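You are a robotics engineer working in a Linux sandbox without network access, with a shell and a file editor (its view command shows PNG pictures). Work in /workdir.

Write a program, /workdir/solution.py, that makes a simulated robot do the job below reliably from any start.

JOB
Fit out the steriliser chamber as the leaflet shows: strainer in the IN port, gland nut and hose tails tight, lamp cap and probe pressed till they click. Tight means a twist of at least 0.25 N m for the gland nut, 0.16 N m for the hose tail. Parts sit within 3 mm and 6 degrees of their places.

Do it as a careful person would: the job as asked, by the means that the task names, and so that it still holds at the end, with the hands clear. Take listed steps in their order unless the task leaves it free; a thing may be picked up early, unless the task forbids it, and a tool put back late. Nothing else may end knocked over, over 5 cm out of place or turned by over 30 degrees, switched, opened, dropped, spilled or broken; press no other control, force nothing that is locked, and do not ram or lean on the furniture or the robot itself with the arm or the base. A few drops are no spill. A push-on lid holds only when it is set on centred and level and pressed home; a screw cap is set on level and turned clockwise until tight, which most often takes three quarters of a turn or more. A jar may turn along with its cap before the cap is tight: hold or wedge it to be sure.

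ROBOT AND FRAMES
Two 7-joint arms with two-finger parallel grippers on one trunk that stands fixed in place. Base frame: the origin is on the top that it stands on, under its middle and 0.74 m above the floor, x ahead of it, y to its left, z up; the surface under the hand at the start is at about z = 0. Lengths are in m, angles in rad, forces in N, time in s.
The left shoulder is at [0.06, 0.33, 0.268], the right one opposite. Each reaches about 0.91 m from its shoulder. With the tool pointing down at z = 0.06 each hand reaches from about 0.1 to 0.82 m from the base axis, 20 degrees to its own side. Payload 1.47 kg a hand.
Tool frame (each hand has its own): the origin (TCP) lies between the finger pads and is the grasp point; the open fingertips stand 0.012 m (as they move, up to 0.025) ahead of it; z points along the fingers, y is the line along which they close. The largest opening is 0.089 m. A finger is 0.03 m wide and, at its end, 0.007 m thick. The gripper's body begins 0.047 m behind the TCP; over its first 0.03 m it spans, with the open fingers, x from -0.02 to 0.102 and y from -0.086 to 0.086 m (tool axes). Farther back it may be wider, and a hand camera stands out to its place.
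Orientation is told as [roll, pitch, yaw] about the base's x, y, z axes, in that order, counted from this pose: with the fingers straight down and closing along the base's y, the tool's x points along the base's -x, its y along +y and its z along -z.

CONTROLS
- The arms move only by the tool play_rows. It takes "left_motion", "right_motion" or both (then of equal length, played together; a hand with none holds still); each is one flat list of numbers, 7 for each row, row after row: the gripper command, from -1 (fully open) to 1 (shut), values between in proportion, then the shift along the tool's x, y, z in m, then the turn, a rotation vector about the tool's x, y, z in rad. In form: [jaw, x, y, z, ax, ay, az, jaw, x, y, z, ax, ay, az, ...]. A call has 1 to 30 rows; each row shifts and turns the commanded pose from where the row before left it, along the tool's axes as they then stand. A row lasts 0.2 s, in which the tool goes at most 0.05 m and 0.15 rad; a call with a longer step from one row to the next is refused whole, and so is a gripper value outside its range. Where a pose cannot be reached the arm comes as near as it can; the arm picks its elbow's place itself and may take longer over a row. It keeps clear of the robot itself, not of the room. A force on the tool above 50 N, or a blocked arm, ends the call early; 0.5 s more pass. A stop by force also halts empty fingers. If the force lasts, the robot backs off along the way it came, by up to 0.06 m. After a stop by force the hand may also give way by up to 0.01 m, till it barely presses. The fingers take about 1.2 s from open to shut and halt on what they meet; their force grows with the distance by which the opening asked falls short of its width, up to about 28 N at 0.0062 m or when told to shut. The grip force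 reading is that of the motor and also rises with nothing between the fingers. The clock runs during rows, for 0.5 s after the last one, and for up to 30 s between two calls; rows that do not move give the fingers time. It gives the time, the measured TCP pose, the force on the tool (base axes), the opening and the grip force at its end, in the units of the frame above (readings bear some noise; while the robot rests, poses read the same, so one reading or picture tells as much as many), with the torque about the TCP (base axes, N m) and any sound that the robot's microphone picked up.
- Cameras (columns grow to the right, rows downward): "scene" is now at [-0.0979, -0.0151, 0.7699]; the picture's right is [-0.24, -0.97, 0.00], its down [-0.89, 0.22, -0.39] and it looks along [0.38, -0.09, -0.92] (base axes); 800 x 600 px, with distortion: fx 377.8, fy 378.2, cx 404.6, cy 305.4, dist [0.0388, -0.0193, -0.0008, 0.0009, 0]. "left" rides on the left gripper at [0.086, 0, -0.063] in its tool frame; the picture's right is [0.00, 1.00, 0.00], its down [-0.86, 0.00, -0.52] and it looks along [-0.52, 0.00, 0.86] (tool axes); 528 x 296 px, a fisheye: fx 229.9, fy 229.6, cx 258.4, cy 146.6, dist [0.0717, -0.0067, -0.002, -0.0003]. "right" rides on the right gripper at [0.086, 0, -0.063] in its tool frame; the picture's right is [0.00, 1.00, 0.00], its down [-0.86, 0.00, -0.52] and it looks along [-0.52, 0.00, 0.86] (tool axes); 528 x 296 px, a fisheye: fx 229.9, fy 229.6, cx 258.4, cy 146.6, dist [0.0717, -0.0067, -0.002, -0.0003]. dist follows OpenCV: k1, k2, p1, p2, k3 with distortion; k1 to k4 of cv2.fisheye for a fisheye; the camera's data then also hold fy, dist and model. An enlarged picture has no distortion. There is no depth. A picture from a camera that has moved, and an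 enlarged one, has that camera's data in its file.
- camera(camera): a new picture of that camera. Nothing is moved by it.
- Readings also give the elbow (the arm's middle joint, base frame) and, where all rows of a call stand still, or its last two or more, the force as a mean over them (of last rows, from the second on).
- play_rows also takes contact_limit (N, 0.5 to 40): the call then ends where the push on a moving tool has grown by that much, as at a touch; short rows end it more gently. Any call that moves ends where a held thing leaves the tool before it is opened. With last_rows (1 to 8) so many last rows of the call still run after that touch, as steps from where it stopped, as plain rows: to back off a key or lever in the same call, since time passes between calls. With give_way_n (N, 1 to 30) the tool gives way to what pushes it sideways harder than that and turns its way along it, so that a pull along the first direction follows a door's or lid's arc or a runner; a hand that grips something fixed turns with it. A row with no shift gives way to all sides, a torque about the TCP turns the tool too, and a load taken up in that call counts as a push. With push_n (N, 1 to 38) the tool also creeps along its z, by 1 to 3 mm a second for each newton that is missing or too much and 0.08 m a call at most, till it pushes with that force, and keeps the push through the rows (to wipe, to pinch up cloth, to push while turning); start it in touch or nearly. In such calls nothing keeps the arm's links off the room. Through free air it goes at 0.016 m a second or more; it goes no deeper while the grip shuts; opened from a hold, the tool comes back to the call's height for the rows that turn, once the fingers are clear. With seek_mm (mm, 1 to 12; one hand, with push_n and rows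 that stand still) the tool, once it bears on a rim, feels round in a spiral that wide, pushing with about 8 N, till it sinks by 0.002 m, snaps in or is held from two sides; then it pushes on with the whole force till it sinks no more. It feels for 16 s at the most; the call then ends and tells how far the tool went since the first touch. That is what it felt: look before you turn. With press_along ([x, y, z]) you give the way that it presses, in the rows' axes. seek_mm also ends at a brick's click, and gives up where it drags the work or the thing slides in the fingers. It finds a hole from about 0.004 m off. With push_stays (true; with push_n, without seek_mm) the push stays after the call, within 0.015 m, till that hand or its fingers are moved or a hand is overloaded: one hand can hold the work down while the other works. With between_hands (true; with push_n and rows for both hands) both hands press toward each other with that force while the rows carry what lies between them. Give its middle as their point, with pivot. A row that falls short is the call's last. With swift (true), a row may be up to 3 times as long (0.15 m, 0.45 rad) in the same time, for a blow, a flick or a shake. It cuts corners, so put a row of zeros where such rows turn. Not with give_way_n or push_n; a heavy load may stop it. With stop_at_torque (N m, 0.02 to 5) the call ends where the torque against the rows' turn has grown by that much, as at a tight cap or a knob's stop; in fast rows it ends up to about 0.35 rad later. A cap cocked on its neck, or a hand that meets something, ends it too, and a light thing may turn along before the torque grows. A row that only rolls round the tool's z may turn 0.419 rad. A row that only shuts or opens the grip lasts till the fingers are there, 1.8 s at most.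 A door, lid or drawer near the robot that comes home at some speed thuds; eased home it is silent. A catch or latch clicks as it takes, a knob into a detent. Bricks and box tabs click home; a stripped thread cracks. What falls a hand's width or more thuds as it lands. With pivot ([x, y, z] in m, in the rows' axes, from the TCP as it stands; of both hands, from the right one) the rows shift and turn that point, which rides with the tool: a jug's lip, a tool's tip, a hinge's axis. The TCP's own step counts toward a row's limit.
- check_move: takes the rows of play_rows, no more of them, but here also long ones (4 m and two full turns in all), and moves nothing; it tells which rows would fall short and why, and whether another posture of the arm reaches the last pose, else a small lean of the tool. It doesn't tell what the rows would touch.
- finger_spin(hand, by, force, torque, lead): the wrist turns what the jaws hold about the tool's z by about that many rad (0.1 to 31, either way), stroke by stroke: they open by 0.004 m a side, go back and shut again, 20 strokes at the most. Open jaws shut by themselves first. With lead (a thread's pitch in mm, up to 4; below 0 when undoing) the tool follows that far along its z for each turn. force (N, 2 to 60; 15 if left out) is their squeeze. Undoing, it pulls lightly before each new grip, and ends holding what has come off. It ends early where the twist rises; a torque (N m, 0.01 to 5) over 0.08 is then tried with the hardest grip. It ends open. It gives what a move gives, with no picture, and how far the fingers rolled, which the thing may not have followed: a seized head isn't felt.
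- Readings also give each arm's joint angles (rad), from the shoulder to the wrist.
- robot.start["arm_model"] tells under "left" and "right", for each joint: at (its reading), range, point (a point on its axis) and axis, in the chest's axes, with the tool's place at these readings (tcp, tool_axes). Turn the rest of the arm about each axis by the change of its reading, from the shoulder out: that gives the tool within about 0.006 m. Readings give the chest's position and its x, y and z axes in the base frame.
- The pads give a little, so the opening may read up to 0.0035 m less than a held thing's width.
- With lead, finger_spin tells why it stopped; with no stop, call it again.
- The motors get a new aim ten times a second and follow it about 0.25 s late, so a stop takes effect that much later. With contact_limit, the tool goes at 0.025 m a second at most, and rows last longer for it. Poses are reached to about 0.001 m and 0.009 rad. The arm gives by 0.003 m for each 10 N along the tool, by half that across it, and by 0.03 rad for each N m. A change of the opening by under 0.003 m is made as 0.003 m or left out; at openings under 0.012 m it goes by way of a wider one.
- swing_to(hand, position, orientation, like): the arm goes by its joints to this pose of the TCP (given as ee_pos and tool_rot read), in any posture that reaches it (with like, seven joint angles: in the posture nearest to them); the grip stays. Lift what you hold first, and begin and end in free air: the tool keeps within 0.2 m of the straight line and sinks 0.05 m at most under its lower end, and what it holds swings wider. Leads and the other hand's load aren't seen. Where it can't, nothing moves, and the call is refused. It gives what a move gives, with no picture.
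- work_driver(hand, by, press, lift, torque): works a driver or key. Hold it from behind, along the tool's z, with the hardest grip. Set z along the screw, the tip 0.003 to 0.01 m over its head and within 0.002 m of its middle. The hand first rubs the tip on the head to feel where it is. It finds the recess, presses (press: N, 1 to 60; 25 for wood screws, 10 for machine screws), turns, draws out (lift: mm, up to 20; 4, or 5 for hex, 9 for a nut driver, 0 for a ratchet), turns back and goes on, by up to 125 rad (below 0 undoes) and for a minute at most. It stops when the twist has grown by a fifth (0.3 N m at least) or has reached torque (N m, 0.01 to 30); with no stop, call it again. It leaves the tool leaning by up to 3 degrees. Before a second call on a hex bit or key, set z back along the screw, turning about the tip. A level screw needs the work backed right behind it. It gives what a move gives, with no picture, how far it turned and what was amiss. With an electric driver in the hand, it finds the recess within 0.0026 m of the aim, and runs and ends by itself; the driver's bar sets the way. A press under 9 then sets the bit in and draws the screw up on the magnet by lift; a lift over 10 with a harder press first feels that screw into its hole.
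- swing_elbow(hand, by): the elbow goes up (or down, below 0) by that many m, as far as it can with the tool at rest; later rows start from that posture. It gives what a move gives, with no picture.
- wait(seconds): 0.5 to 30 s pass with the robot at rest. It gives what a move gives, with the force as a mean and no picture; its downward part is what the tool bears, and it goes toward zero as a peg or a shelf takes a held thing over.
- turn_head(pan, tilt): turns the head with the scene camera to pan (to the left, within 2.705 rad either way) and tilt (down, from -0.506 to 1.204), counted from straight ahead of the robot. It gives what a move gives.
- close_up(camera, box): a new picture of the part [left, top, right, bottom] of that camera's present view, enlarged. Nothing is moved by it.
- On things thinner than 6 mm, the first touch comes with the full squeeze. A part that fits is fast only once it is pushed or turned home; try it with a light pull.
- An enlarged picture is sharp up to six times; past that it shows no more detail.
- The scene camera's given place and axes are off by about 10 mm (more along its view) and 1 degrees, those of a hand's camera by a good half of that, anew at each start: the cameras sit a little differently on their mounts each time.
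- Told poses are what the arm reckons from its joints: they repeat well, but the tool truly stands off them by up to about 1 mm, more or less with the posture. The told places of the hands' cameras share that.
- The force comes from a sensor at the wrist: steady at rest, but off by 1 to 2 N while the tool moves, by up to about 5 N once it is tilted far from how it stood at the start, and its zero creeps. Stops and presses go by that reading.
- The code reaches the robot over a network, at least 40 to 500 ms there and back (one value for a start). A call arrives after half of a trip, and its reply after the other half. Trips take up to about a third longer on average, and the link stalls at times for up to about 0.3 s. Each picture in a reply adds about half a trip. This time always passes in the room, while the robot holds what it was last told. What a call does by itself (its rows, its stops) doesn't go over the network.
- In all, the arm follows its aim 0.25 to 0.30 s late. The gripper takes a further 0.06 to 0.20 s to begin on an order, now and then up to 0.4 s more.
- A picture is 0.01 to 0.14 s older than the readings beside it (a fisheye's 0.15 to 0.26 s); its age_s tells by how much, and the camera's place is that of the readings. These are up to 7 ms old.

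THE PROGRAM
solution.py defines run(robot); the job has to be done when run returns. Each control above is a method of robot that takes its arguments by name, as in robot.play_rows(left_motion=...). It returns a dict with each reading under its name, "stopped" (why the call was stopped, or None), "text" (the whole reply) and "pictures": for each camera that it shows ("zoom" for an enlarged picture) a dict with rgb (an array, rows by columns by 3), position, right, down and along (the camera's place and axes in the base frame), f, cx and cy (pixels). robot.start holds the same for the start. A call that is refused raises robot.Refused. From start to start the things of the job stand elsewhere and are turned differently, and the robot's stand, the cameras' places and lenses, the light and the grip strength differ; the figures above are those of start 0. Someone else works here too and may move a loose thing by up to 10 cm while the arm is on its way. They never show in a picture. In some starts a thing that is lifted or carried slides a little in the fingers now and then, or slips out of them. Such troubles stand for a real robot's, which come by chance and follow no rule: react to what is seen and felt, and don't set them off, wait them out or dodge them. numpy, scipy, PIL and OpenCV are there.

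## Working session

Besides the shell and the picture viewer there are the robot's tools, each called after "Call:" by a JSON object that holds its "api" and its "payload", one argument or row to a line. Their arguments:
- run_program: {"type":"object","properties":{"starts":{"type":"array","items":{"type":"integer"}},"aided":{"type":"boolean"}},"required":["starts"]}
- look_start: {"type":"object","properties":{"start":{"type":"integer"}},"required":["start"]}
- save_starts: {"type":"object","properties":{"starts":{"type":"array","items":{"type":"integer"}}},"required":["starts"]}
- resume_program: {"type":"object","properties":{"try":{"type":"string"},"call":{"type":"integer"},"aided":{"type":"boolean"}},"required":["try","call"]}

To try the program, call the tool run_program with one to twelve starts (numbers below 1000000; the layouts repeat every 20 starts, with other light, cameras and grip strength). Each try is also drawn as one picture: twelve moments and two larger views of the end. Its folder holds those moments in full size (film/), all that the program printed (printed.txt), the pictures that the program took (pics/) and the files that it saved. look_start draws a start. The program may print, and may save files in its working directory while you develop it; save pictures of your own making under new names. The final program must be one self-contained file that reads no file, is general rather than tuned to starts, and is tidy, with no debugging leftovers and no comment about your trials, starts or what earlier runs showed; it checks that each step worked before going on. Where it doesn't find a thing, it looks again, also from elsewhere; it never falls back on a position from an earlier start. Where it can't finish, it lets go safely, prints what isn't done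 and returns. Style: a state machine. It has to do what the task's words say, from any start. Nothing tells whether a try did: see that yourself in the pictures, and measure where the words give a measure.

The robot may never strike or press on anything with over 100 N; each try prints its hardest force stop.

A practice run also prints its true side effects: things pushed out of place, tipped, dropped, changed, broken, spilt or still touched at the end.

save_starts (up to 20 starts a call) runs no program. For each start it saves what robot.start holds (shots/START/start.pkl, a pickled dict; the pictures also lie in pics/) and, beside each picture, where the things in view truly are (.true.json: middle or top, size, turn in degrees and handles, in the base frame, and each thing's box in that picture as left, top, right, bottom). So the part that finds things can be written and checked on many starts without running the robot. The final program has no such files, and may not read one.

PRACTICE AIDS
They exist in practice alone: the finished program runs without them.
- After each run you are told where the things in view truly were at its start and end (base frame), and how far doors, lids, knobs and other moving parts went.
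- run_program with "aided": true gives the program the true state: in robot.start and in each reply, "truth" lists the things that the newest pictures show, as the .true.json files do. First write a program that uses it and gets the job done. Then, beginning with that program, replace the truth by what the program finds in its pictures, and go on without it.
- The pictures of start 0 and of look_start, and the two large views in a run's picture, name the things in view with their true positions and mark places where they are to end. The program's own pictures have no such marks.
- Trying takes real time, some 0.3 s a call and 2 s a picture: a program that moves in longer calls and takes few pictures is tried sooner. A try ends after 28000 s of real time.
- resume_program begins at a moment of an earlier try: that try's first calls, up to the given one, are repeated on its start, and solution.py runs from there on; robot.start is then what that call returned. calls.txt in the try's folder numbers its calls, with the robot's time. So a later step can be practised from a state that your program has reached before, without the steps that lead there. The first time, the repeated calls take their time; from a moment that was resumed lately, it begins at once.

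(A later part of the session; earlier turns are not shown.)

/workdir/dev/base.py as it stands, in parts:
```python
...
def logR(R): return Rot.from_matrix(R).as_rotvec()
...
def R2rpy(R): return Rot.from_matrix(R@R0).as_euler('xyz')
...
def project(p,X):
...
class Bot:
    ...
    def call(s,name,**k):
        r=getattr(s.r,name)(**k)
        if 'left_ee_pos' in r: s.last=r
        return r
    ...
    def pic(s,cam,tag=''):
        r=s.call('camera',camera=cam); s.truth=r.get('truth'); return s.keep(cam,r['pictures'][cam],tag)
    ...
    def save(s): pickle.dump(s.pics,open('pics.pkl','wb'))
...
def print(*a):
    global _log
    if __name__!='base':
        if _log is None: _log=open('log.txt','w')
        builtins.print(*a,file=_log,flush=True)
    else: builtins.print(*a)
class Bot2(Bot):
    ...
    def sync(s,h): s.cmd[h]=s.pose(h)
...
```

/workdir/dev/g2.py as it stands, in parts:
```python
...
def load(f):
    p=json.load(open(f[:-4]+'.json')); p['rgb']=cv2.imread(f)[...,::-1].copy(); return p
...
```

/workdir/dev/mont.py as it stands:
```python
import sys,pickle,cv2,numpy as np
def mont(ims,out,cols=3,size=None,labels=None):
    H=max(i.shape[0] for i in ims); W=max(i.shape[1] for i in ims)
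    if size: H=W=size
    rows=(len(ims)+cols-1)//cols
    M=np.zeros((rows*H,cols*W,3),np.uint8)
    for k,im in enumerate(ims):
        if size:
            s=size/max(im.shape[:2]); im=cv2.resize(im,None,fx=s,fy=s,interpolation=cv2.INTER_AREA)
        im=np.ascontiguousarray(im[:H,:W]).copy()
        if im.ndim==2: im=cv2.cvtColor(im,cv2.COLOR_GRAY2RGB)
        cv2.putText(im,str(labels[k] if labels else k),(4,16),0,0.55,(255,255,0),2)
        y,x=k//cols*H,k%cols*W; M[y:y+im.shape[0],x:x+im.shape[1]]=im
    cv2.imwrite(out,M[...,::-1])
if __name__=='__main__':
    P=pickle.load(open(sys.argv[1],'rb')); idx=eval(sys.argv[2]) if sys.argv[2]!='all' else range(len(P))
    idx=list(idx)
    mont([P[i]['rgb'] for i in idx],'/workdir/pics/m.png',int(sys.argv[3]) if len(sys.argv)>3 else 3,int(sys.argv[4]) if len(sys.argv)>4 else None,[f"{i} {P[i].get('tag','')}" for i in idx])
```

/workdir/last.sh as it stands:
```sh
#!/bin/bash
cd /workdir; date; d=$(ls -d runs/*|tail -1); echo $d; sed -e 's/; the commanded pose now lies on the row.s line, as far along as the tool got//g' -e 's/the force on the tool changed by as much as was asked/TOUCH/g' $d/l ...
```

```bash
mkdir -p /workdir/src; cd /workdir/src; cat > a_geom.py <<'E'
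"""Fit out the steriliser chamber as its leaflet shows."""
import math
from dataclasses import dataclass, field

import cv2
import numpy as np
from scipy import ndimage
from scipy.spatial.transform import Rotation

HANDS = ("left", "right")
SIDE = {"left": 1.0, "right": -1.0}
UP = np.array([0.0, 0.0, 1.0])
FINGERS_DOWN = np.diag([-1.0, 1.0, -1.0])


# ---------------------------------------------------------------- geometry

def vec(*values):
    return np.array(values, float)


def length(v):
    return np.linalg.norm(v, axis=-1)


def unit(v):
    return v / (length(v)[..., None] + 1e-12)


def wrap(angle):
    return (angle + np.pi) % (2 * np.pi) - np.pi


def turn(rotvec):
    return Rotation.from_rotvec(rotvec).as_matrix()


def rotvec_of(matrix):
    return Rotation.from_matrix(matrix).as_rotvec()


def about_z(angle):
    return turn(np.multiply.outer(angle, UP))


def about_y(angle):
    return turn(np.multiply.outer(angle, vec(0, 1, 0)))


def pose(position, rotation=None):
    """A 4 x 4 pose, or a stack of them."""
    rotation = np.eye(3) if rotation is None else np.asarray(rotation)
    position = np.asarray(position, float)
    out = np.zeros(np.broadcast_shapes(position.shape[:-1], rotation.shape[:-2]) + (4, 4))
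    out[..., :3, :3], out[..., :3, 3], out[..., 3, 3] = rotation, position, 1.0
    return out


def shifted(frame, offset):
    """The pose moved by an offset in base axes."""
    return pose(frame[..., :3, 3] + offset, frame[..., :3, :3])


def apply(frame, points):
    return points @ np.swapaxes(frame[..., :3, :3], -1, -2) + frame[..., None, :3, 3]


def inverse(frame):
    return np.linalg.inv(frame)


def tool_rotation(yaw, tilt=0.0):
    """Fingers down and closing level; the camera lies opposite the yaw, raised by the tilt."""
    return about_z(yaw) @ about_y(tilt) @ FINGERS_DOWN


def grid(*axes):
    return np.stack(np.meshgrid(*axes, indexing="ij"), -1).reshape(-1, len(axes))
E
cat > b_kin.py <<'E'


# ---------------------------------------------------------------- arm model

class Chain:
    """Forward and inverse kinematics of one arm, for many poses at once."""

    def __init__(self, hand, start):
        model = start["arm_model"][hand]
        chest = pose(start["chest position"], np.array(start["chest axes"]).T)
        self.side = SIDE[hand]
        self.at = np.array(model["at"])
        self.low, self.high = np.array(model["range"]).T
        self.points = apply(chest, np.array(model["point"]))
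        self.axes = unit(np.array(model["axis"]) @ chest[:3, :3].T)
        self.tool = chest @ pose(model["tcp"], turn(rotvec_of(np.array(model["tool_axes"]).T)))
        self.shoulder = self.points[0]

    def forward(self, q):
        """Tool poses, joint points and joint axes for rows of joint angles."""
        q = np.atleast_2d(q)
        frame = np.tile(np.eye(4), (len(q), 1, 1))
        points, axes = np.empty((2, len(q), 7, 3))
        for j, (point, axis) in enumerate(zip(self.points, self.axes)):
            points[:, j] = frame[:, :3, :3] @ point + frame[:, :3, 3]
            axes[:, j] = frame[:, :3, :3] @ axis
            rotation = turn(np.outer(q[:, j] - self.at[j], axis))
            frame = frame @ pose(point - rotation @ point, rotation)
        return frame @ self.tool, points, axes

    def natural(self, goals):
        """A rough posture with the elbow up, to start the search from."""
        wrist = goals[:, :3, 3] - 0.2 * goals[:, :3, 2] - self.shoulder
        q = np.tile(vec(0, -0.4, 0, 2.1, 0, 1.2, 0), (len(goals), 1))
        q[:, 0] = -self.side * np.arctan2(wrist[:, 1], wrist[:, 0])
        reached, _, axes = self.forward(q)
        error = rotvec_of(goals[:, :3, :3] @ np.swapaxes(reached[:, :3, :3], 1, 2))
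        q[:, 6] = (error * axes[:, 6]).sum(1)
        return q

    def solve(self, goals, seed=None):
        """Joint angles for the poses, and how far they stay from the limits (below 0: no solution)."""
        goals = goals.reshape(-1, 4, 4)
        free = seed is None
        q = self.natural(goals) if free else np.array(np.broadcast_to(seed, (len(goals), 7)))
        weight = vec(1, 1, 0.0 if free else 1, 1, 1, 1, 1)
        for _ in range(30 if free else 12):
            reached, points, axes = self.forward(q)
            error = np.hstack([goals[:, :3, 3] - reached[:, :3, 3],
                               0.3 * rotvec_of(goals[:, :3, :3] @ np.swapaxes(reached[:, :3, :3], 1, 2))])
            jac = np.concatenate([np.cross(axes, reached[:, None, :3, 3] - points), 0.3 * axes], 2) * weight[:, None]
            gram = np.swapaxes(jac, 1, 2) @ jac + 1e-4 * np.eye(6)
            step = (jac @ np.linalg.solve(gram, error[..., None]))[..., 0]
            q += step * np.minimum(1, 0.4 / (np.abs(step).max(1, keepdims=True) + 1e-9))
            if free:
                q[:, 6] = wrap(q[:, 6])
        margin = np.minimum(q - self.low, self.high - q).min(1)
        return q, np.where(length(error) < 0.001, margin, -1.0)
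E
cat > /workdir/dev/t1.py <<'E'
import pickle,time
s=pickle.load(open('/workdir/shots/0/start.pkl','rb'))
for h in HANDS:
    c=Chain(h,s); print(c.forward(np.array(s[h+'_joint angles']))[0][0,:3,3],s[h+'_ee_pos'])
c=Chain('right',s)
print(c.forward(np.array([0.342,-2.021,-1.389,3.163,-1.377,2.018,-1.176]))[0][0].round(4))
np.set_printoptions(precision=2,suppress=True,linewidth=200)
for tilt in(0,-0.2,-0.35,-0.5):
  print('tilt',tilt)
  for r in(0.1,0.12,0.14,0.16,0.18,0.2,0.25,0.4,0.6,0.7,0.75):
    g=pose([0.06+r,-0.33,0.03],tool_rotation(np.pi,tilt)); q,m=c.solve(g); print(r,q[0],m)
G=grid(np.linspace(-3,3,36),np.linspace(-0.5,1.1,9),np.linspace(0.2,0.6,5)); g=pose(np.c_[0.06+G[:,2],-0.33+0*G[:,0],0.08+0*G[:,0]],tool_rotation(G[:,0],G[:,1]))
t=time.time(); q,m=c.solve(g); print(time.time()-t,len(g),(m>0.05).mean(),(m==-1).mean())
print((m>0.05).reshape(36,9,5).mean(0))
E
cat a_geom.py b_kin.py ../dev/t1.py > /tmp/t.py; python3 /tmp/t.py
```

```text
[0.36197509 0.14947692 0.36044611] [0.3622, 0.1498, 0.36]
[ 0.36534691 -0.14064824  0.32698051] [0.3654, -0.1412, 0.3273]
[[ 0.0289  0.9996 -0.0014  0.2052]
 [ 0.9996 -0.0289  0.0012 -0.404 ]
 [ 0.0012 -0.0015 -1.      0.0633]
 [ 0.      0.      0.      1.    ]]
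tilt 0
0.1 [ 0.   -1.75  0.    3.49  0.    1.44  0.  ] [-1.]
0.12 [ 0.   -1.95  0.    3.54  0.    1.57  0.  ] [-1.]
0.14 [ 0.   -1.23  0.    3.43  0.    0.94  0.  ] [-0.27]
0.16 [ 0.   -0.86  0.    3.34 -0.    0.66  0.  ] [-0.18]
0.18 [ 0.   -0.65  0.    3.26 -0.    0.53  0.  ] [-0.1]
0.2 [ 0.   -0.51  0.    3.19 -0.    0.46  0.  ] [-0.03]
0.25 [ 0.   -0.27  0.    3.02 -0.    0.39  0.  ] [0.14]
0.4 [ 0.    0.17  0.    2.51 -0.    0.47  0.  ] [0.65]
0.6 [ 0.    0.68  0.    1.67 -0.    0.79  0.  ] [1.38]
0.7 [ 0.    1.08  0.    0.96 -0.    1.11  0.  ] [0.98]
0.75 [ 0.    1.49  0.    0.21 -0.    1.44  0.  ] [-1.]
tilt -0.2
0.1 [ 0.   -1.1   0.    3.37  0.    1.08  0.  ] [-0.21]
0.12 [ 0.   -0.83  0.    3.29  0.    0.88  0.  ] [-0.13]
0.14 [ 0.   -0.65  0.    3.22  0.    0.77  0.  ] [-0.06]
0.16 [ 0.   -0.52  0.    3.15 -0.    0.71  0.  ] [0.01]
0.18 [ 0.   -0.41  0.    3.09 -0.    0.67  0.  ] [0.07]
0.2 [ 0.   -0.32  0.    3.02 -0.    0.65  0.  ] [0.14]
0.25 [ 0.   -0.14  0.    2.85 -0.    0.63  0.  ] [0.31]
0.4 [ 0.    0.27  0.    2.32 -0.    0.76  0.  ] [0.84]
0.6 [ 0.    0.83  0.    1.37 -0.    1.14  0.  ] [1.23]
0.7 [ 0.    1.48  0.    0.18 -0.    1.67  0.  ] [-1.]
0.75 [ 0.    1.51  0.    0.13 -0.    1.67  0.  ] [-1.]
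tilt -0.35
0.1 [ 0.   -0.67  0.    3.23  0.    0.94  0.  ] [-0.07]
0.12 [ 0.   -0.53  0.    3.16  0.    0.87  0.  ] [0.]
0.14 [ 0.   -0.42  0.    3.09  0.    0.83  0.  ] [0.07]
0.16 [ 0.   -0.33  0.    3.02  0.    0.8   0.  ] [0.14]
0.18 [ 0.   -0.25  0.    2.96 -0.    0.79  0.  ] [0.2]
0.2 [ 0.   -0.18  0.    2.89 -0.    0.79  0.  ] [0.27]
0.25 [ 0.   -0.03  0.    2.72 -0.    0.8   0.  ] [0.44]
0.4 [ 0.    0.36  0.    2.17 -0.    0.96  0.  ] [0.99]
0.6 [ 0.    1.    0.    1.06 -0.    1.43  0.  ] [1.06]
0.7 [0.   1.51 0.   0.12 0.   1.83 0.  ] [-1.]
0.75 [ 0.    1.54  0.    0.08 -0.    1.81  0.  ] [-1.]
tilt -0.5
0.1 [ 0.   -0.4   0.    3.1   0.    0.95  0.  ] [0.06]
0.12 [ 0.   -0.31  0.    3.03  0.    0.93  0.  ] [0.13]
0.14 [ 0.   -0.24  0.    2.96  0.    0.92  0.  ] [0.2]
0.16 [ 0.   -0.17  0.    2.9   0.    0.91  0.  ] [0.26]
0.18 [ 0.   -0.1   0.    2.83  0.    0.92  0.  ] [0.33]
0.2 [ 0.   -0.04  0.    2.76  0.    0.93  0.  ] [0.4]
0.25 [0.   0.09 0.   2.59 0.   0.96 0.  ] [0.57]
0.4 [ 0.    0.47  0.    2.01 -0.    1.16  0.  ] [1.15]
0.6 [0.   1.37 0.   0.4  0.   1.87 0.  ] [-1.]
0.7 [0.   1.54 0.   0.07 0.   1.97 0.  ] [-1.]
0.75 [ 0.    1.56  0.    0.04 -0.    1.93  0.  ] [-1.]
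0.3989992141723633 1620 0.8160493827160494 0.050617283950617285
[[0.56 0.94 1.   1.   0.94]
 [0.5  1.   1.   1.   1.  ]
 [0.33 0.94 0.94 0.94 0.94]
 [0.33 0.94 0.94 0.94 0.94]
 [0.44 0.94 0.94 0.94 0.94]
 [0.44 0.89 0.94 0.94 0.89]
 [0.5  0.83 0.89 0.94 0.72]
 [0.5  0.83 0.89 0.94 0.67]
 [0.5  0.72 0.89 0.78 0.61]]
```

```bash
cd /workdir/dev; cat > e9.py <<'E'
def run(robot):
    b=Bot2(robot); b.st=robot.start
    ch={h:Chain(h,robot.start) for h in HANDS}
    def sw(h,p,R):
        q0=np.array(b.last[h+'_joint angles']); t0=b.last['time']
        q,m=ch[h].solve(pose(p,R))
        try:
            r=b.call('swing_to',hand=h,position=[float(x) for x in p],orientation=[float(x) for x in R2rpy(R)],like=[float(x) for x in q[0]])
        except robot.Refused as e:
            print('REFUSED',p,e,q,m); return
        b.sync(h); P,Q=b.pose(h); q1=np.array(r[h+'_joint angles'])
        path=ch[h].forward(np.linspace(q0,q1,30))[0][:,:3,3]
        print('swing',h,p,'m',m.round(2),'dq',(q1-q0).round(2),'dev',(q1-q[0]).round(3),'dt',round(r['time']-t0,2),'len',length(np.diff(path,axis=0)).sum().round(3),'err',((P-p)*1e3).round(1),logR(Q@R.T).round(4),[l for l in r['text'].split('\n') if not l.startswith(('left','right','chest','head','time'))])
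    h='right'
    sw(h,vec(0.3,-0.45,0.3),tool_rotation(0.))
    sw(h,vec(0.3,-0.45,0.29),tool_rotation(0.))
    sw(h,vec(0.3,-0.45,0.29),tool_rotation(-1.5))
    sw(h,vec(0.3,-0.45,0.29),tool_rotation(1.5))
    sw(h,vec(0.25,-0.15,0.2),tool_rotation(0.5,0.0)); b.pic(h,'mast')
    sw(h,vec(0.22,-0.15,0.12),tool_rotation(-0.6,0.5)@about_z(np.pi)); b.pic(h,'mast')
    sw(h,vec(0.07,-0.14,0.12),tool_rotation(-1.2,-0.3)); b.pic(h,'mast')
    sw(h,vec(0.3,-0.45,0.29),tool_rotation(0.))
    h='left'
    sw(h,vec(0.2,0.0,0.2),tool_rotation(np.pi,-0.5)); b.pic(h,'mast')
    sw(h,vec(0.15,0.12,0.15),tool_rotation(np.pi+0.8,-0.5)); b.pic(h,'mast')
    sw(h,vec(0.3,0.45,0.29),tool_rotation(0.))
    b.pic('scene','s')
    b.save()
E
cat ../src/a_geom.py ../src/b_kin.py base.py e9.py > ../solution.py
```

```text
(no output)
```

Call:
{"api": "run_program", "payload": {
  "starts": [0],
  "aided": true
}}

```text
start 0: the program ran to its end; ended at 47 s after 17 calls; force stops 0; side effects: none; picture: runs/011_start0/film.png
truly, at the start (base frame, m): quartz sleeve middle [0.315, 0.234, 0.056], turned -81.0 degrees; sleeve seal middle [0.164, 0.012, 0.004], turned -90.0 degrees; purple lamp middle [0.324, 0.18, 0.065], turned -81.0 degrees; inlet strainer middle [0.093, 0.019, 0.016], turned 146.0 degrees; gland nut middle [0.183, -0.458, 0.011], turned 147.0 degrees; lamp cap middle [0.29, -0.334, 0.016], turned 112.0 degrees; hose tail middle [0.334, -0.213, 0.016], turned -102.0 degrees; hose tail middle [0.192, -0.082, 0.016], turned -137.0 degrees; temperature probe middle [0.417, 0.341, 0.01], turned 9.0 degrees; leaflet middle [0.536, -0.012, 0.133], turned -90.0 degrees; lamp block middle [0.327, 0.16, 0.014], turned -81.0 degrees
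truly, at the end (base frame, m): quartz sleeve middle [0.315, 0.234, 0.056], turned -81.0 degrees; sleeve seal middle [0.164, 0.012, 0.004], turned -90.0 degrees; purple lamp middle [0.324, 0.18, 0.065], turned -81.0 degrees; inlet strainer middle [0.093, 0.019, 0.016], turned 146.0 degrees; gland nut middle [0.183, -0.458, 0.011], turned 147.0 degrees; lamp cap middle [0.29, -0.334, 0.016], turned 112.0 degrees; hose tail middle [0.334, -0.213, 0.016], turned -102.0 degrees; hose tail middle [0.192, -0.082, 0.016], turned -137.0 degrees; temperature probe middle [0.417, 0.341, 0.01], turned 9.0 degrees; parts box middle [0.58, -0.53, 0.058], turned -96.0 degrees; thread tape middle [0.57, 0.38, 0.008], turned -90.0 degrees; lamp block middle [0.327, 0.16, 0.014], turned -81.0 degrees; pipe tee middle [0.608, 0.474, 0.013], turned -60.0 degrees
```

```bash
cd /workdir; ./last.sh '^xx' 3 530
```

```text
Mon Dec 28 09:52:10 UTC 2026
runs/011_start0
swing right [ 0.3  -0.45  0.3 ] m [0.38] dq [-1.58 -0.29  0.44  0.3   0.2   0.01  5.06] dev [-0.046 -0.002  0.031  0.     0.023 -0.001 -0.027] dt 6.6 len 0.332 err [ 0.1 -0.5  0.1] [ 0.    -0.002  0.   ] []
swing right [ 0.3  -0.45  0.29] m [0.38] dq [-0.   -0.    0.    0.03  0.   -0.03 -0.  ] dev [-0.047 -0.     0.033  0.     0.023  0.    -0.029] dt 1.0 len 0.011 err [ 0.  -0.2  0. ] [0.002 0.    0.002] []
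swing right [ 0.3  -0.45  0.29] m [0.68] dq [ 0.06 -0.   -0.04  0.   -0.03  0.   -4.75] dev [ 0.015 -0.002 -0.012  0.    -0.009  0.     0.007] dt 6.3 len 0.001 err [-0.2  0.   0.4] [ 0.0001 -0.002   0.001 ] []
swing right [ 0.3  -0.45  0.29] m [0.68] dq [-0.02  0.    0.02  0.    0.01  0.    3.27] dev [-0.006 -0.     0.003  0.     0.003  0.002 -0.005] dt 4.7 len 0.001 err [-0.4  0.   0. ] [ 0.002  -0.0001  0.001 ] []
swing right [ 0.25 -0.15  0.2 ] m [0.17] dq [ 1.25  0.   -0.02  0.26 -0.02 -0.26 -4.04] dev [ 0.024  0.    -0.019 -0.    -0.016  0.001  0.016] dt 5.5 len 0.339 err [-0.3  0.3  0.1] [-0.0018 -0.001   0.001 ] []
swing right [ 0.22 -0.15  0.12] m [0.33] dq [-0.33  0.28  0.04  0.09  0.52 -0.05  3.63] dev [-0.024  0.     0.026 -0.001  0.008  0.004 -0.002] dt 5.5 len 0.085 err [ 0.   0.1 -0.2] [-0.0046 -0.0005 -0.0037] []
swing right [ 0.07 -0.14  0.12] m [0.27] dq [ 1.14 -0.16  0.02  0.06 -0.59  0.07 -1.05] dev [-0.033 -0.004  0.042  0.003  0.019 -0.005 -0.016] dt 2.7 len 0.153 err [-0.4  0.1 -0.2] [ 0.0036 -0.0037  0.0045] []
swing right [ 0.3  -0.45  0.29] m [0.38] dq [-2.07 -0.11 -0.03 -0.4   0.09  0.24  2.95] dev [-0.019  0.003  0.01  -0.002  0.01   0.002 -0.013] dt 4.6 len 0.508 err [-0.3 -0.6 -0.2] [ 0.004  0.002 -0.   ] []
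swing left [0.2 0.  0.2] m [0.9] dq [-0.17  0.36  0.43  0.19  0.58 -0.18  3.18] dev [-0.031  0.004  0.031 -0.004  0.     0.004 -0.003] dt 4.6 len 0.276 err [ 0.1 -0.2 -0.2] [ 0.0026 -0.001  -0.003 ] []
swing left [0.15 0.12 0.15] m [0.15] dq [-0.18 -0.76 -0.03  0.75  0.16 -0.22  0.47] dev [-0.004  0.003 -0.002 -0.001  0.     0.002 -0.002] dt 2.3 len 0.147 err [0.3 0.3 0. ] [-0.0009  0.0033  0.0016] []
swing left [0.3  0.45 0.29] m [0.38] dq [-1.21  0.13  0.03 -0.52 -0.54  0.28  1.43] dev [-0.037 -0.001  0.024  0.001  0.021 -0.    -0.023] dt 2.9 len 0.427 err [-0.5  0.1  0. ] [-0.003 -0.002 -0.   ] []
17 47.0 s camera
```

View /workdir/pics/m.png

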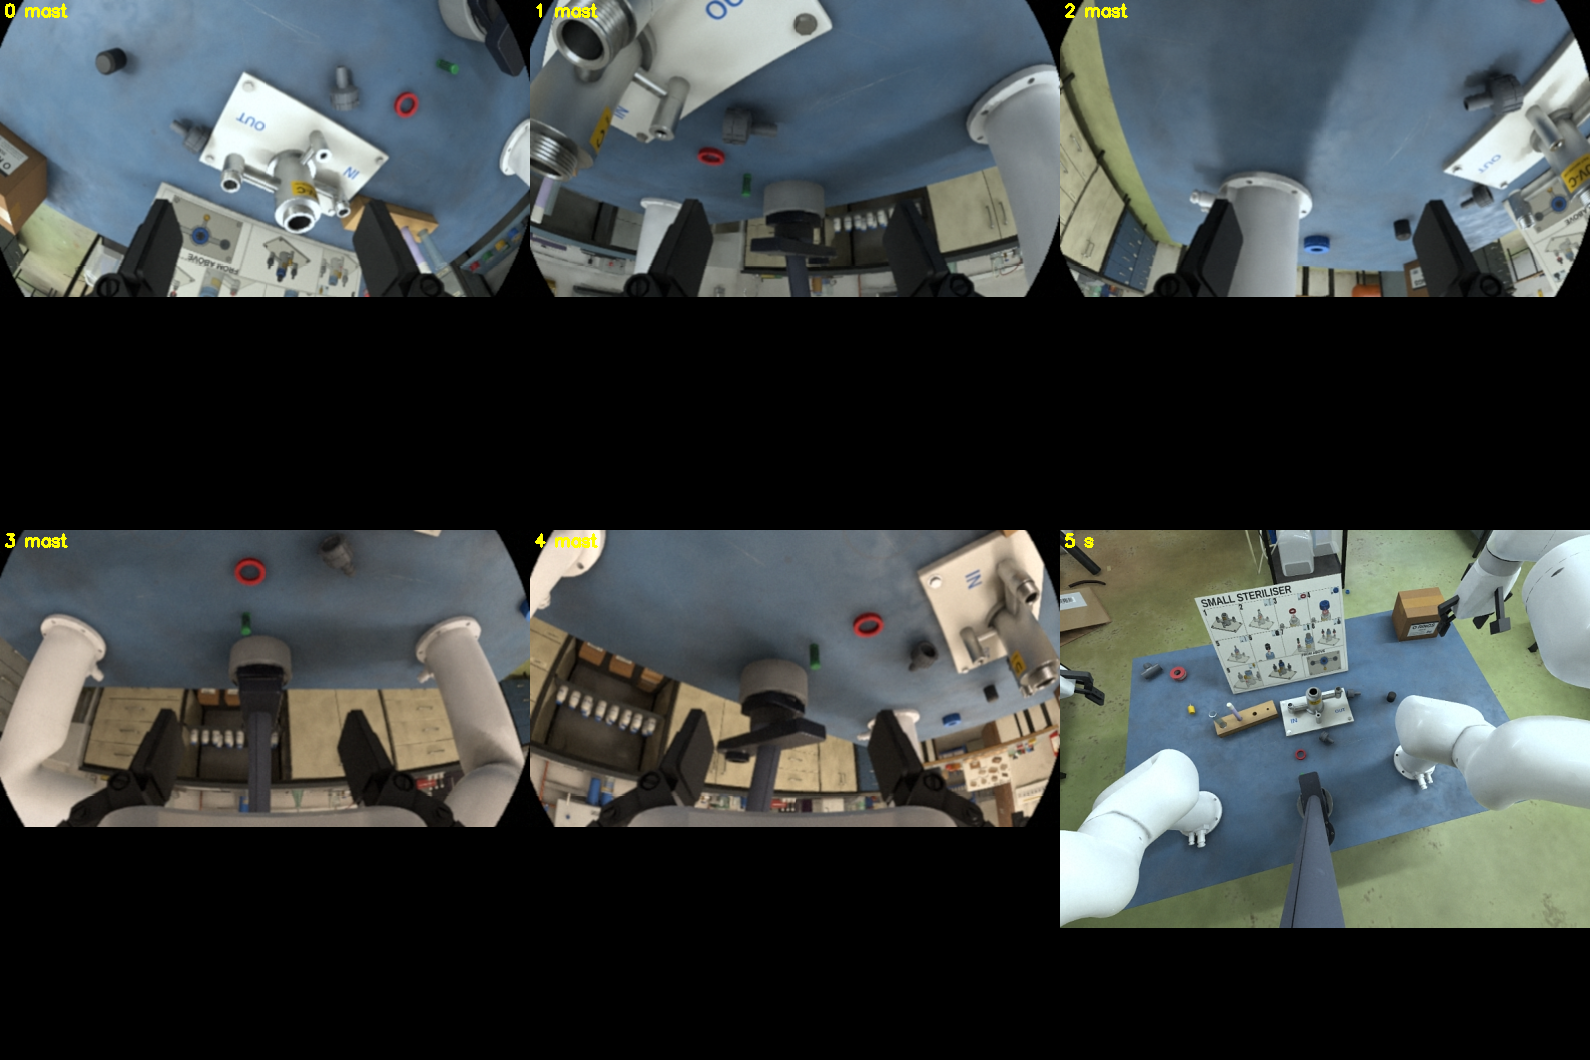

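```bash
cd /workdir/dev; cat > g3.py <<'E'
from base import *
from mont import mont
P=pickle.load(open('../runs/011_start0/pics.pkl','rb'))
def circ(c,r,z): a=np.linspace(0,2*np.pi,60); return np.c_[c[0]+r*np.cos(a),c[1]+r*np.sin(a),np.full(60,z)]
def box(x0,x1,y0,y1,z0,z1):
    out=[]
    for z in(z0,z1): out.append(np.array([[x0,y0,z],[x1,y0,z],[x1,y1,z],[x0,y1,z],[x0,y0,z]]))
    for x in(x0,x1):
        for y in(y0,y1): out.append(np.array([[x,y,z0],[x,y,z1]]))
    return out
L=[circ((0,0),0.05,0),circ((0,0),0.05,0.05)]+box(-0.07,0.07,-0.028,0.028,0.085,0.1)+box(-0.015,0.015,-0.015,0.015,0.1,0.3)
for s in(1,-1): L+=[circ((0.06,0.33*s),0.063,0),circ((0.06,0.33*s),0.047,0.1),circ((0.06,0.33*s),0.047,0.15)]
ims=[]
for i,b in((1,(170,150,370,296)),(3,(160,70,360,270)),(4,(150,90,350,290)),(5,(280,300,480,500)),(3,(0,70,200,270)),(2,(130,140,330,296))):
    p=P[i]; k=2.6; im=cv2.resize(p['rgb'][b[1]:b[3],b[0]:b[2]],None,fx=k,fy=k,interpolation=cv2.INTER_CUBIC); im=np.clip(255*(im/255.)**0.6,0,255).astype(np.uint8)
    for l in L:
        l=np.concatenate([np.linspace(a,c,6) for a,c in zip(l[:-1],l[1:])]); uv=(project(p,l)-b[:2]+0.5)*k
        cv2.polylines(im,[uv.astype(np.int32)],False,(255,255,0),1)
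    ims.append(im)
mont(ims,'/workdir/pics/m.png',3)
E
python3 g3.py
```

```text
(no output)
```

View /workdir/pics/m.png

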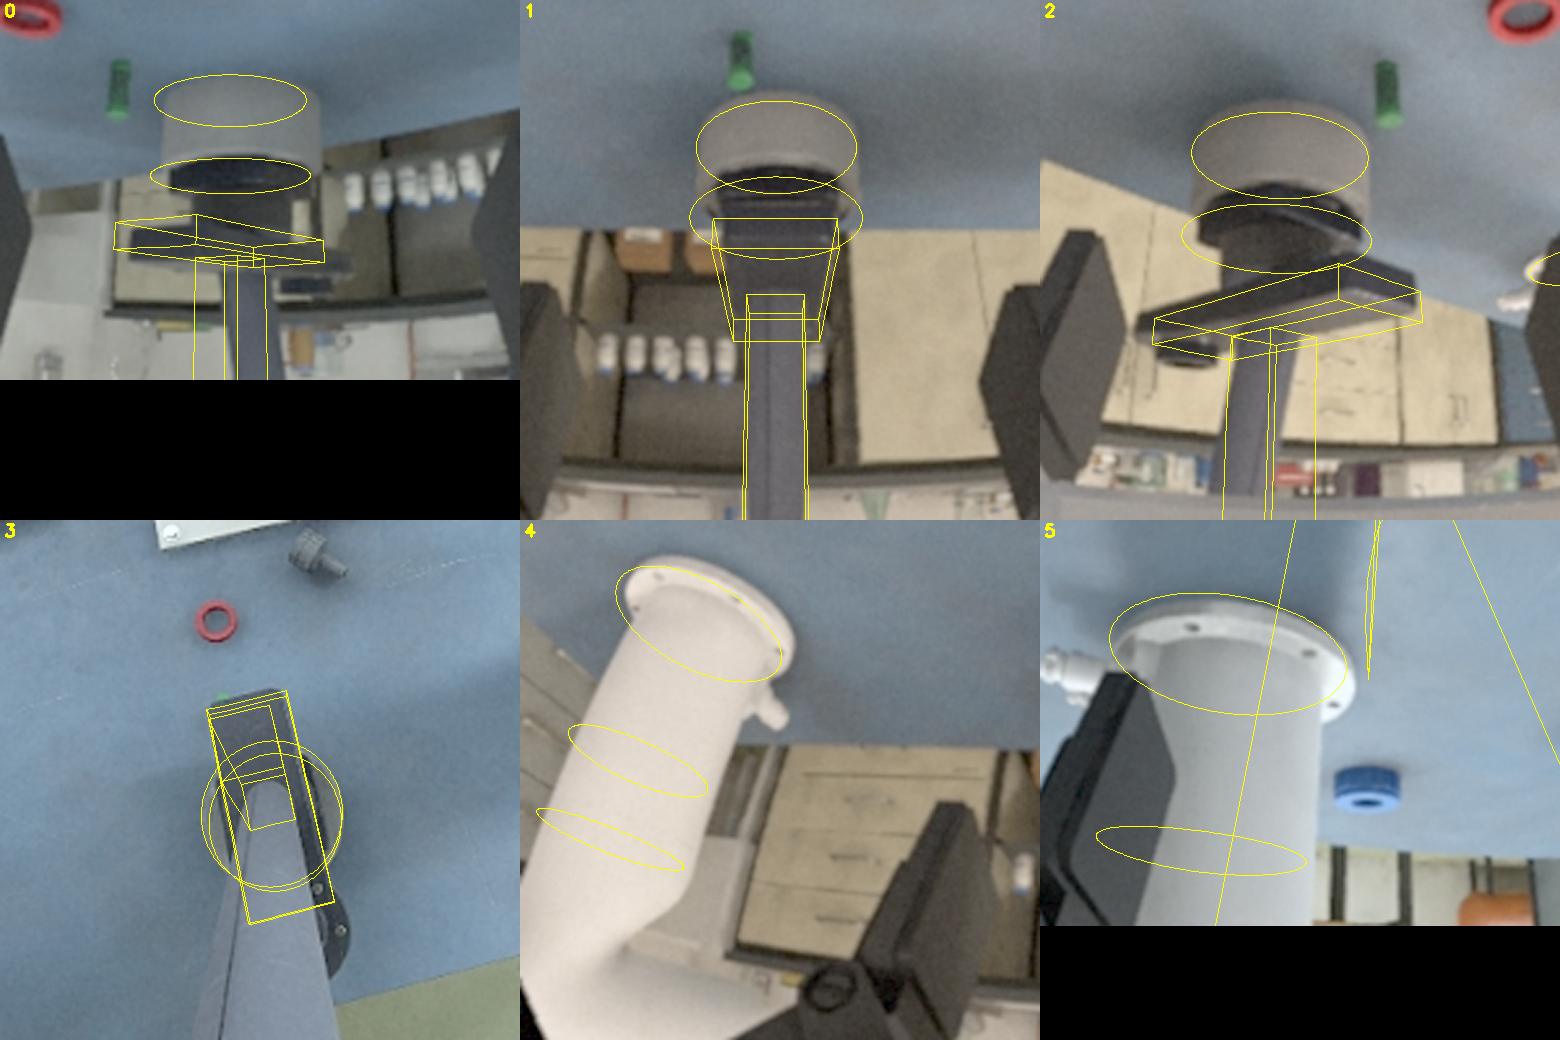

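```bash
cd /workdir; cat dev/fit4.py | head -70; cd dev; python3 mont.py ../runs/003_start0/pics.pkl all 3 528
```

```text
import io,contextlib
with contextlib.redirect_stdout(io.StringIO()):
    from fit1 import *
D=pickle.load(open('D.pkl','rb')); D.update(bR=0.025,bz=0.093,prz2=0.056,nR=0.0165,nz2=0.106,df=0)
for v in range(6):
    for k in range(6): D[f'v{v}_{k}']=0.
K=list(D)
def cam(i,d):
    q=corrected(P[i],cal(d)); v=i//6; e=np.array([d[f'v{v}_{k}'] for k in range(6)])
    q['position']=q['position']+e[:3]; R=rv(e[3:])@camR(q); q['right'],q['down'],q['along']=R.T
    q['f']=q['f']*(1+d['df'])
    if 'fy' in q: q['fy']*=1+d['df']
    return q
def model(d):
    q=pts(d)
    return [(seg(q['BR'],q['BL'],60),-1),(seg(q['BL'],q['FL'],40),-1),(seg(q['FR'],q['BR'],40),-1),(seg(q['FL'],q['FR'],60),-1),(circ(q['N'],d['nr']),1),(circ(q['I'],d['ir']),1),(circ(q['O'],d['ir']),1),(circ(q['P'],d['pr']),1)]
def allpts(d):
    m=model(d); X=np.vstack([a[0][0] for a in m]); T=np.vstack([a[0][1] for a in m]); s=np.concatenate([np.full(len(a[0][0]),a[1]) for a in m]); g=np.concatenate([np.full(len(a[0][0]),k) for k,a in enumerate(m)])
    return X,T,s,g
use=[i for i in range(36) if i%6]
G={i:gaussian_filter(P[i]['rgb'][...,0].astype(float),0.8) for i in use}
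def measure(d,w):
    X,T,s,g=allpts(d); N=np.c_[T[:,1],-T[:,0],0*s]; M={}
    for i in use:
        q=cam(i,d); u=project(q,W(d,X)); t=project(q,W(d,X+T*1e-4))-u; o=project(q,W(d,X+N*1e-4))-u
        n=np.c_[t[:,1],-t[:,0]]; n/=np.linalg.norm(n,axis=1)[:,None]; n*=np.sign((n*o).sum(1))[:,None]
        sc=q['f']/0.28; r=np.arange(-int(w*sc+2),int(w*sc+2)+.1,0.5); S=u[:,None]+n[:,None]*r[None,:,None]
        pr=map_coordinates(G[i],[S[...,1],S[...,0]],order=1,cval=np.nan); gr=np.gradient(pr,0.5,axis=1)*s[:,None]
        ok=~np.isnan(gr).any(1); gr=np.nan_to_num(gr); k=gr[:,1:-1].argmax(1)+1; a=np.arange(len(k))
        y0,y1,y2=gr[a,k-1],gr[a,k],gr[a,k+1]; off=r[k]+0.5*0.5*(y0-y2)/np.minimum(y0-2*y1+y2,-1e-6)
        ok&=(y1>6)&(y1>=y0)&(y1>=y2)
        # plate edges facing the camera show their side wall
        face=((q['position']-W(d,X))*(N@Rz(d['yaw']).T)).sum(1)>0; ok&=~(face&(g<4))
        M[i]=(ok,u+n*off[:,None],n,sc)
    return M
def solve(d,M,free,pv):
    x0=np.array([d[k] for k in free])
    def f(x,det=False):
        e=dict(d); e.update(zip(free,x)); X=W(e,allpts(e)[0]); r={i:((project(cam(i,e),X[ok])-m[ok])*n[ok]).sum(1)/sc*1e3 for i,(ok,m,n,sc) in M.items()}
        if det: return r
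        pri=[e[f'v{v}_{k}']/(0.0007 if k<3 else 0.002)*0.1 for v in range(6) for k in range(6)]
        return np.r_[np.concatenate(list(r.values())),pri]
    s=least_squares(f,x0,loss='cauchy',f_scale=0.15,x_scale=1e-3,max_nfev=15); e=dict(d); e.update(zip(free,s.x)); return e,f(s.x,True)
D.update(hw=.115,fr=-.085,bk=.05,iy=.08,oy=-.08,px=-.058,c2=0.002)
base=['x','y','yaw','pz','nz','nr','iz','ir','oz','prz','pr']+['c%d'%k for k in range(6)]
for w in (0.002,0.0012,0.0008):
    M=measure(D,w); D,r=solve(D,M,base,0)
print({k:round(float(D[k])*1e3,2) for k in base}); print([round(float(np.median(np.abs(v))),2) if len(v) else None for v in r.values()])
V=[k for k in K if k[0]=='v']
for w in (0.0008,0.0006):
    M=measure(D,w); D,r=solve(D,M,base+V,0)
print({k:round(float(D[k])*1e3,2) for k in base}); print([round(float(np.median(np.abs(v))),2) if len(v) else None for v in r.values()])
print(np.round(np.array([D[k] for k in V]).reshape(6,6)*1e3,2))
E,r=solve(D,M,base+V+['df'],0); print({k:round(float(E[k])*1e3,2) for k in base+['df']})
E,r=solve(D,M,base+V+['fr','bk','iy','oy','px'],0); print({k:round(float(E[k])*1e3,2) for k in base+['fr','bk','iy','oy','px']})
pickle.dump(D,open('D2.pkl','wb'))
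```

View /workdir/pics/m.png

```text
read_image /workdir/pics/m.png failed: ret.returncode=1, ret.stderr=b'convert: the picture is 1584x6336 pixels; each side may be at most 4096\n'
```

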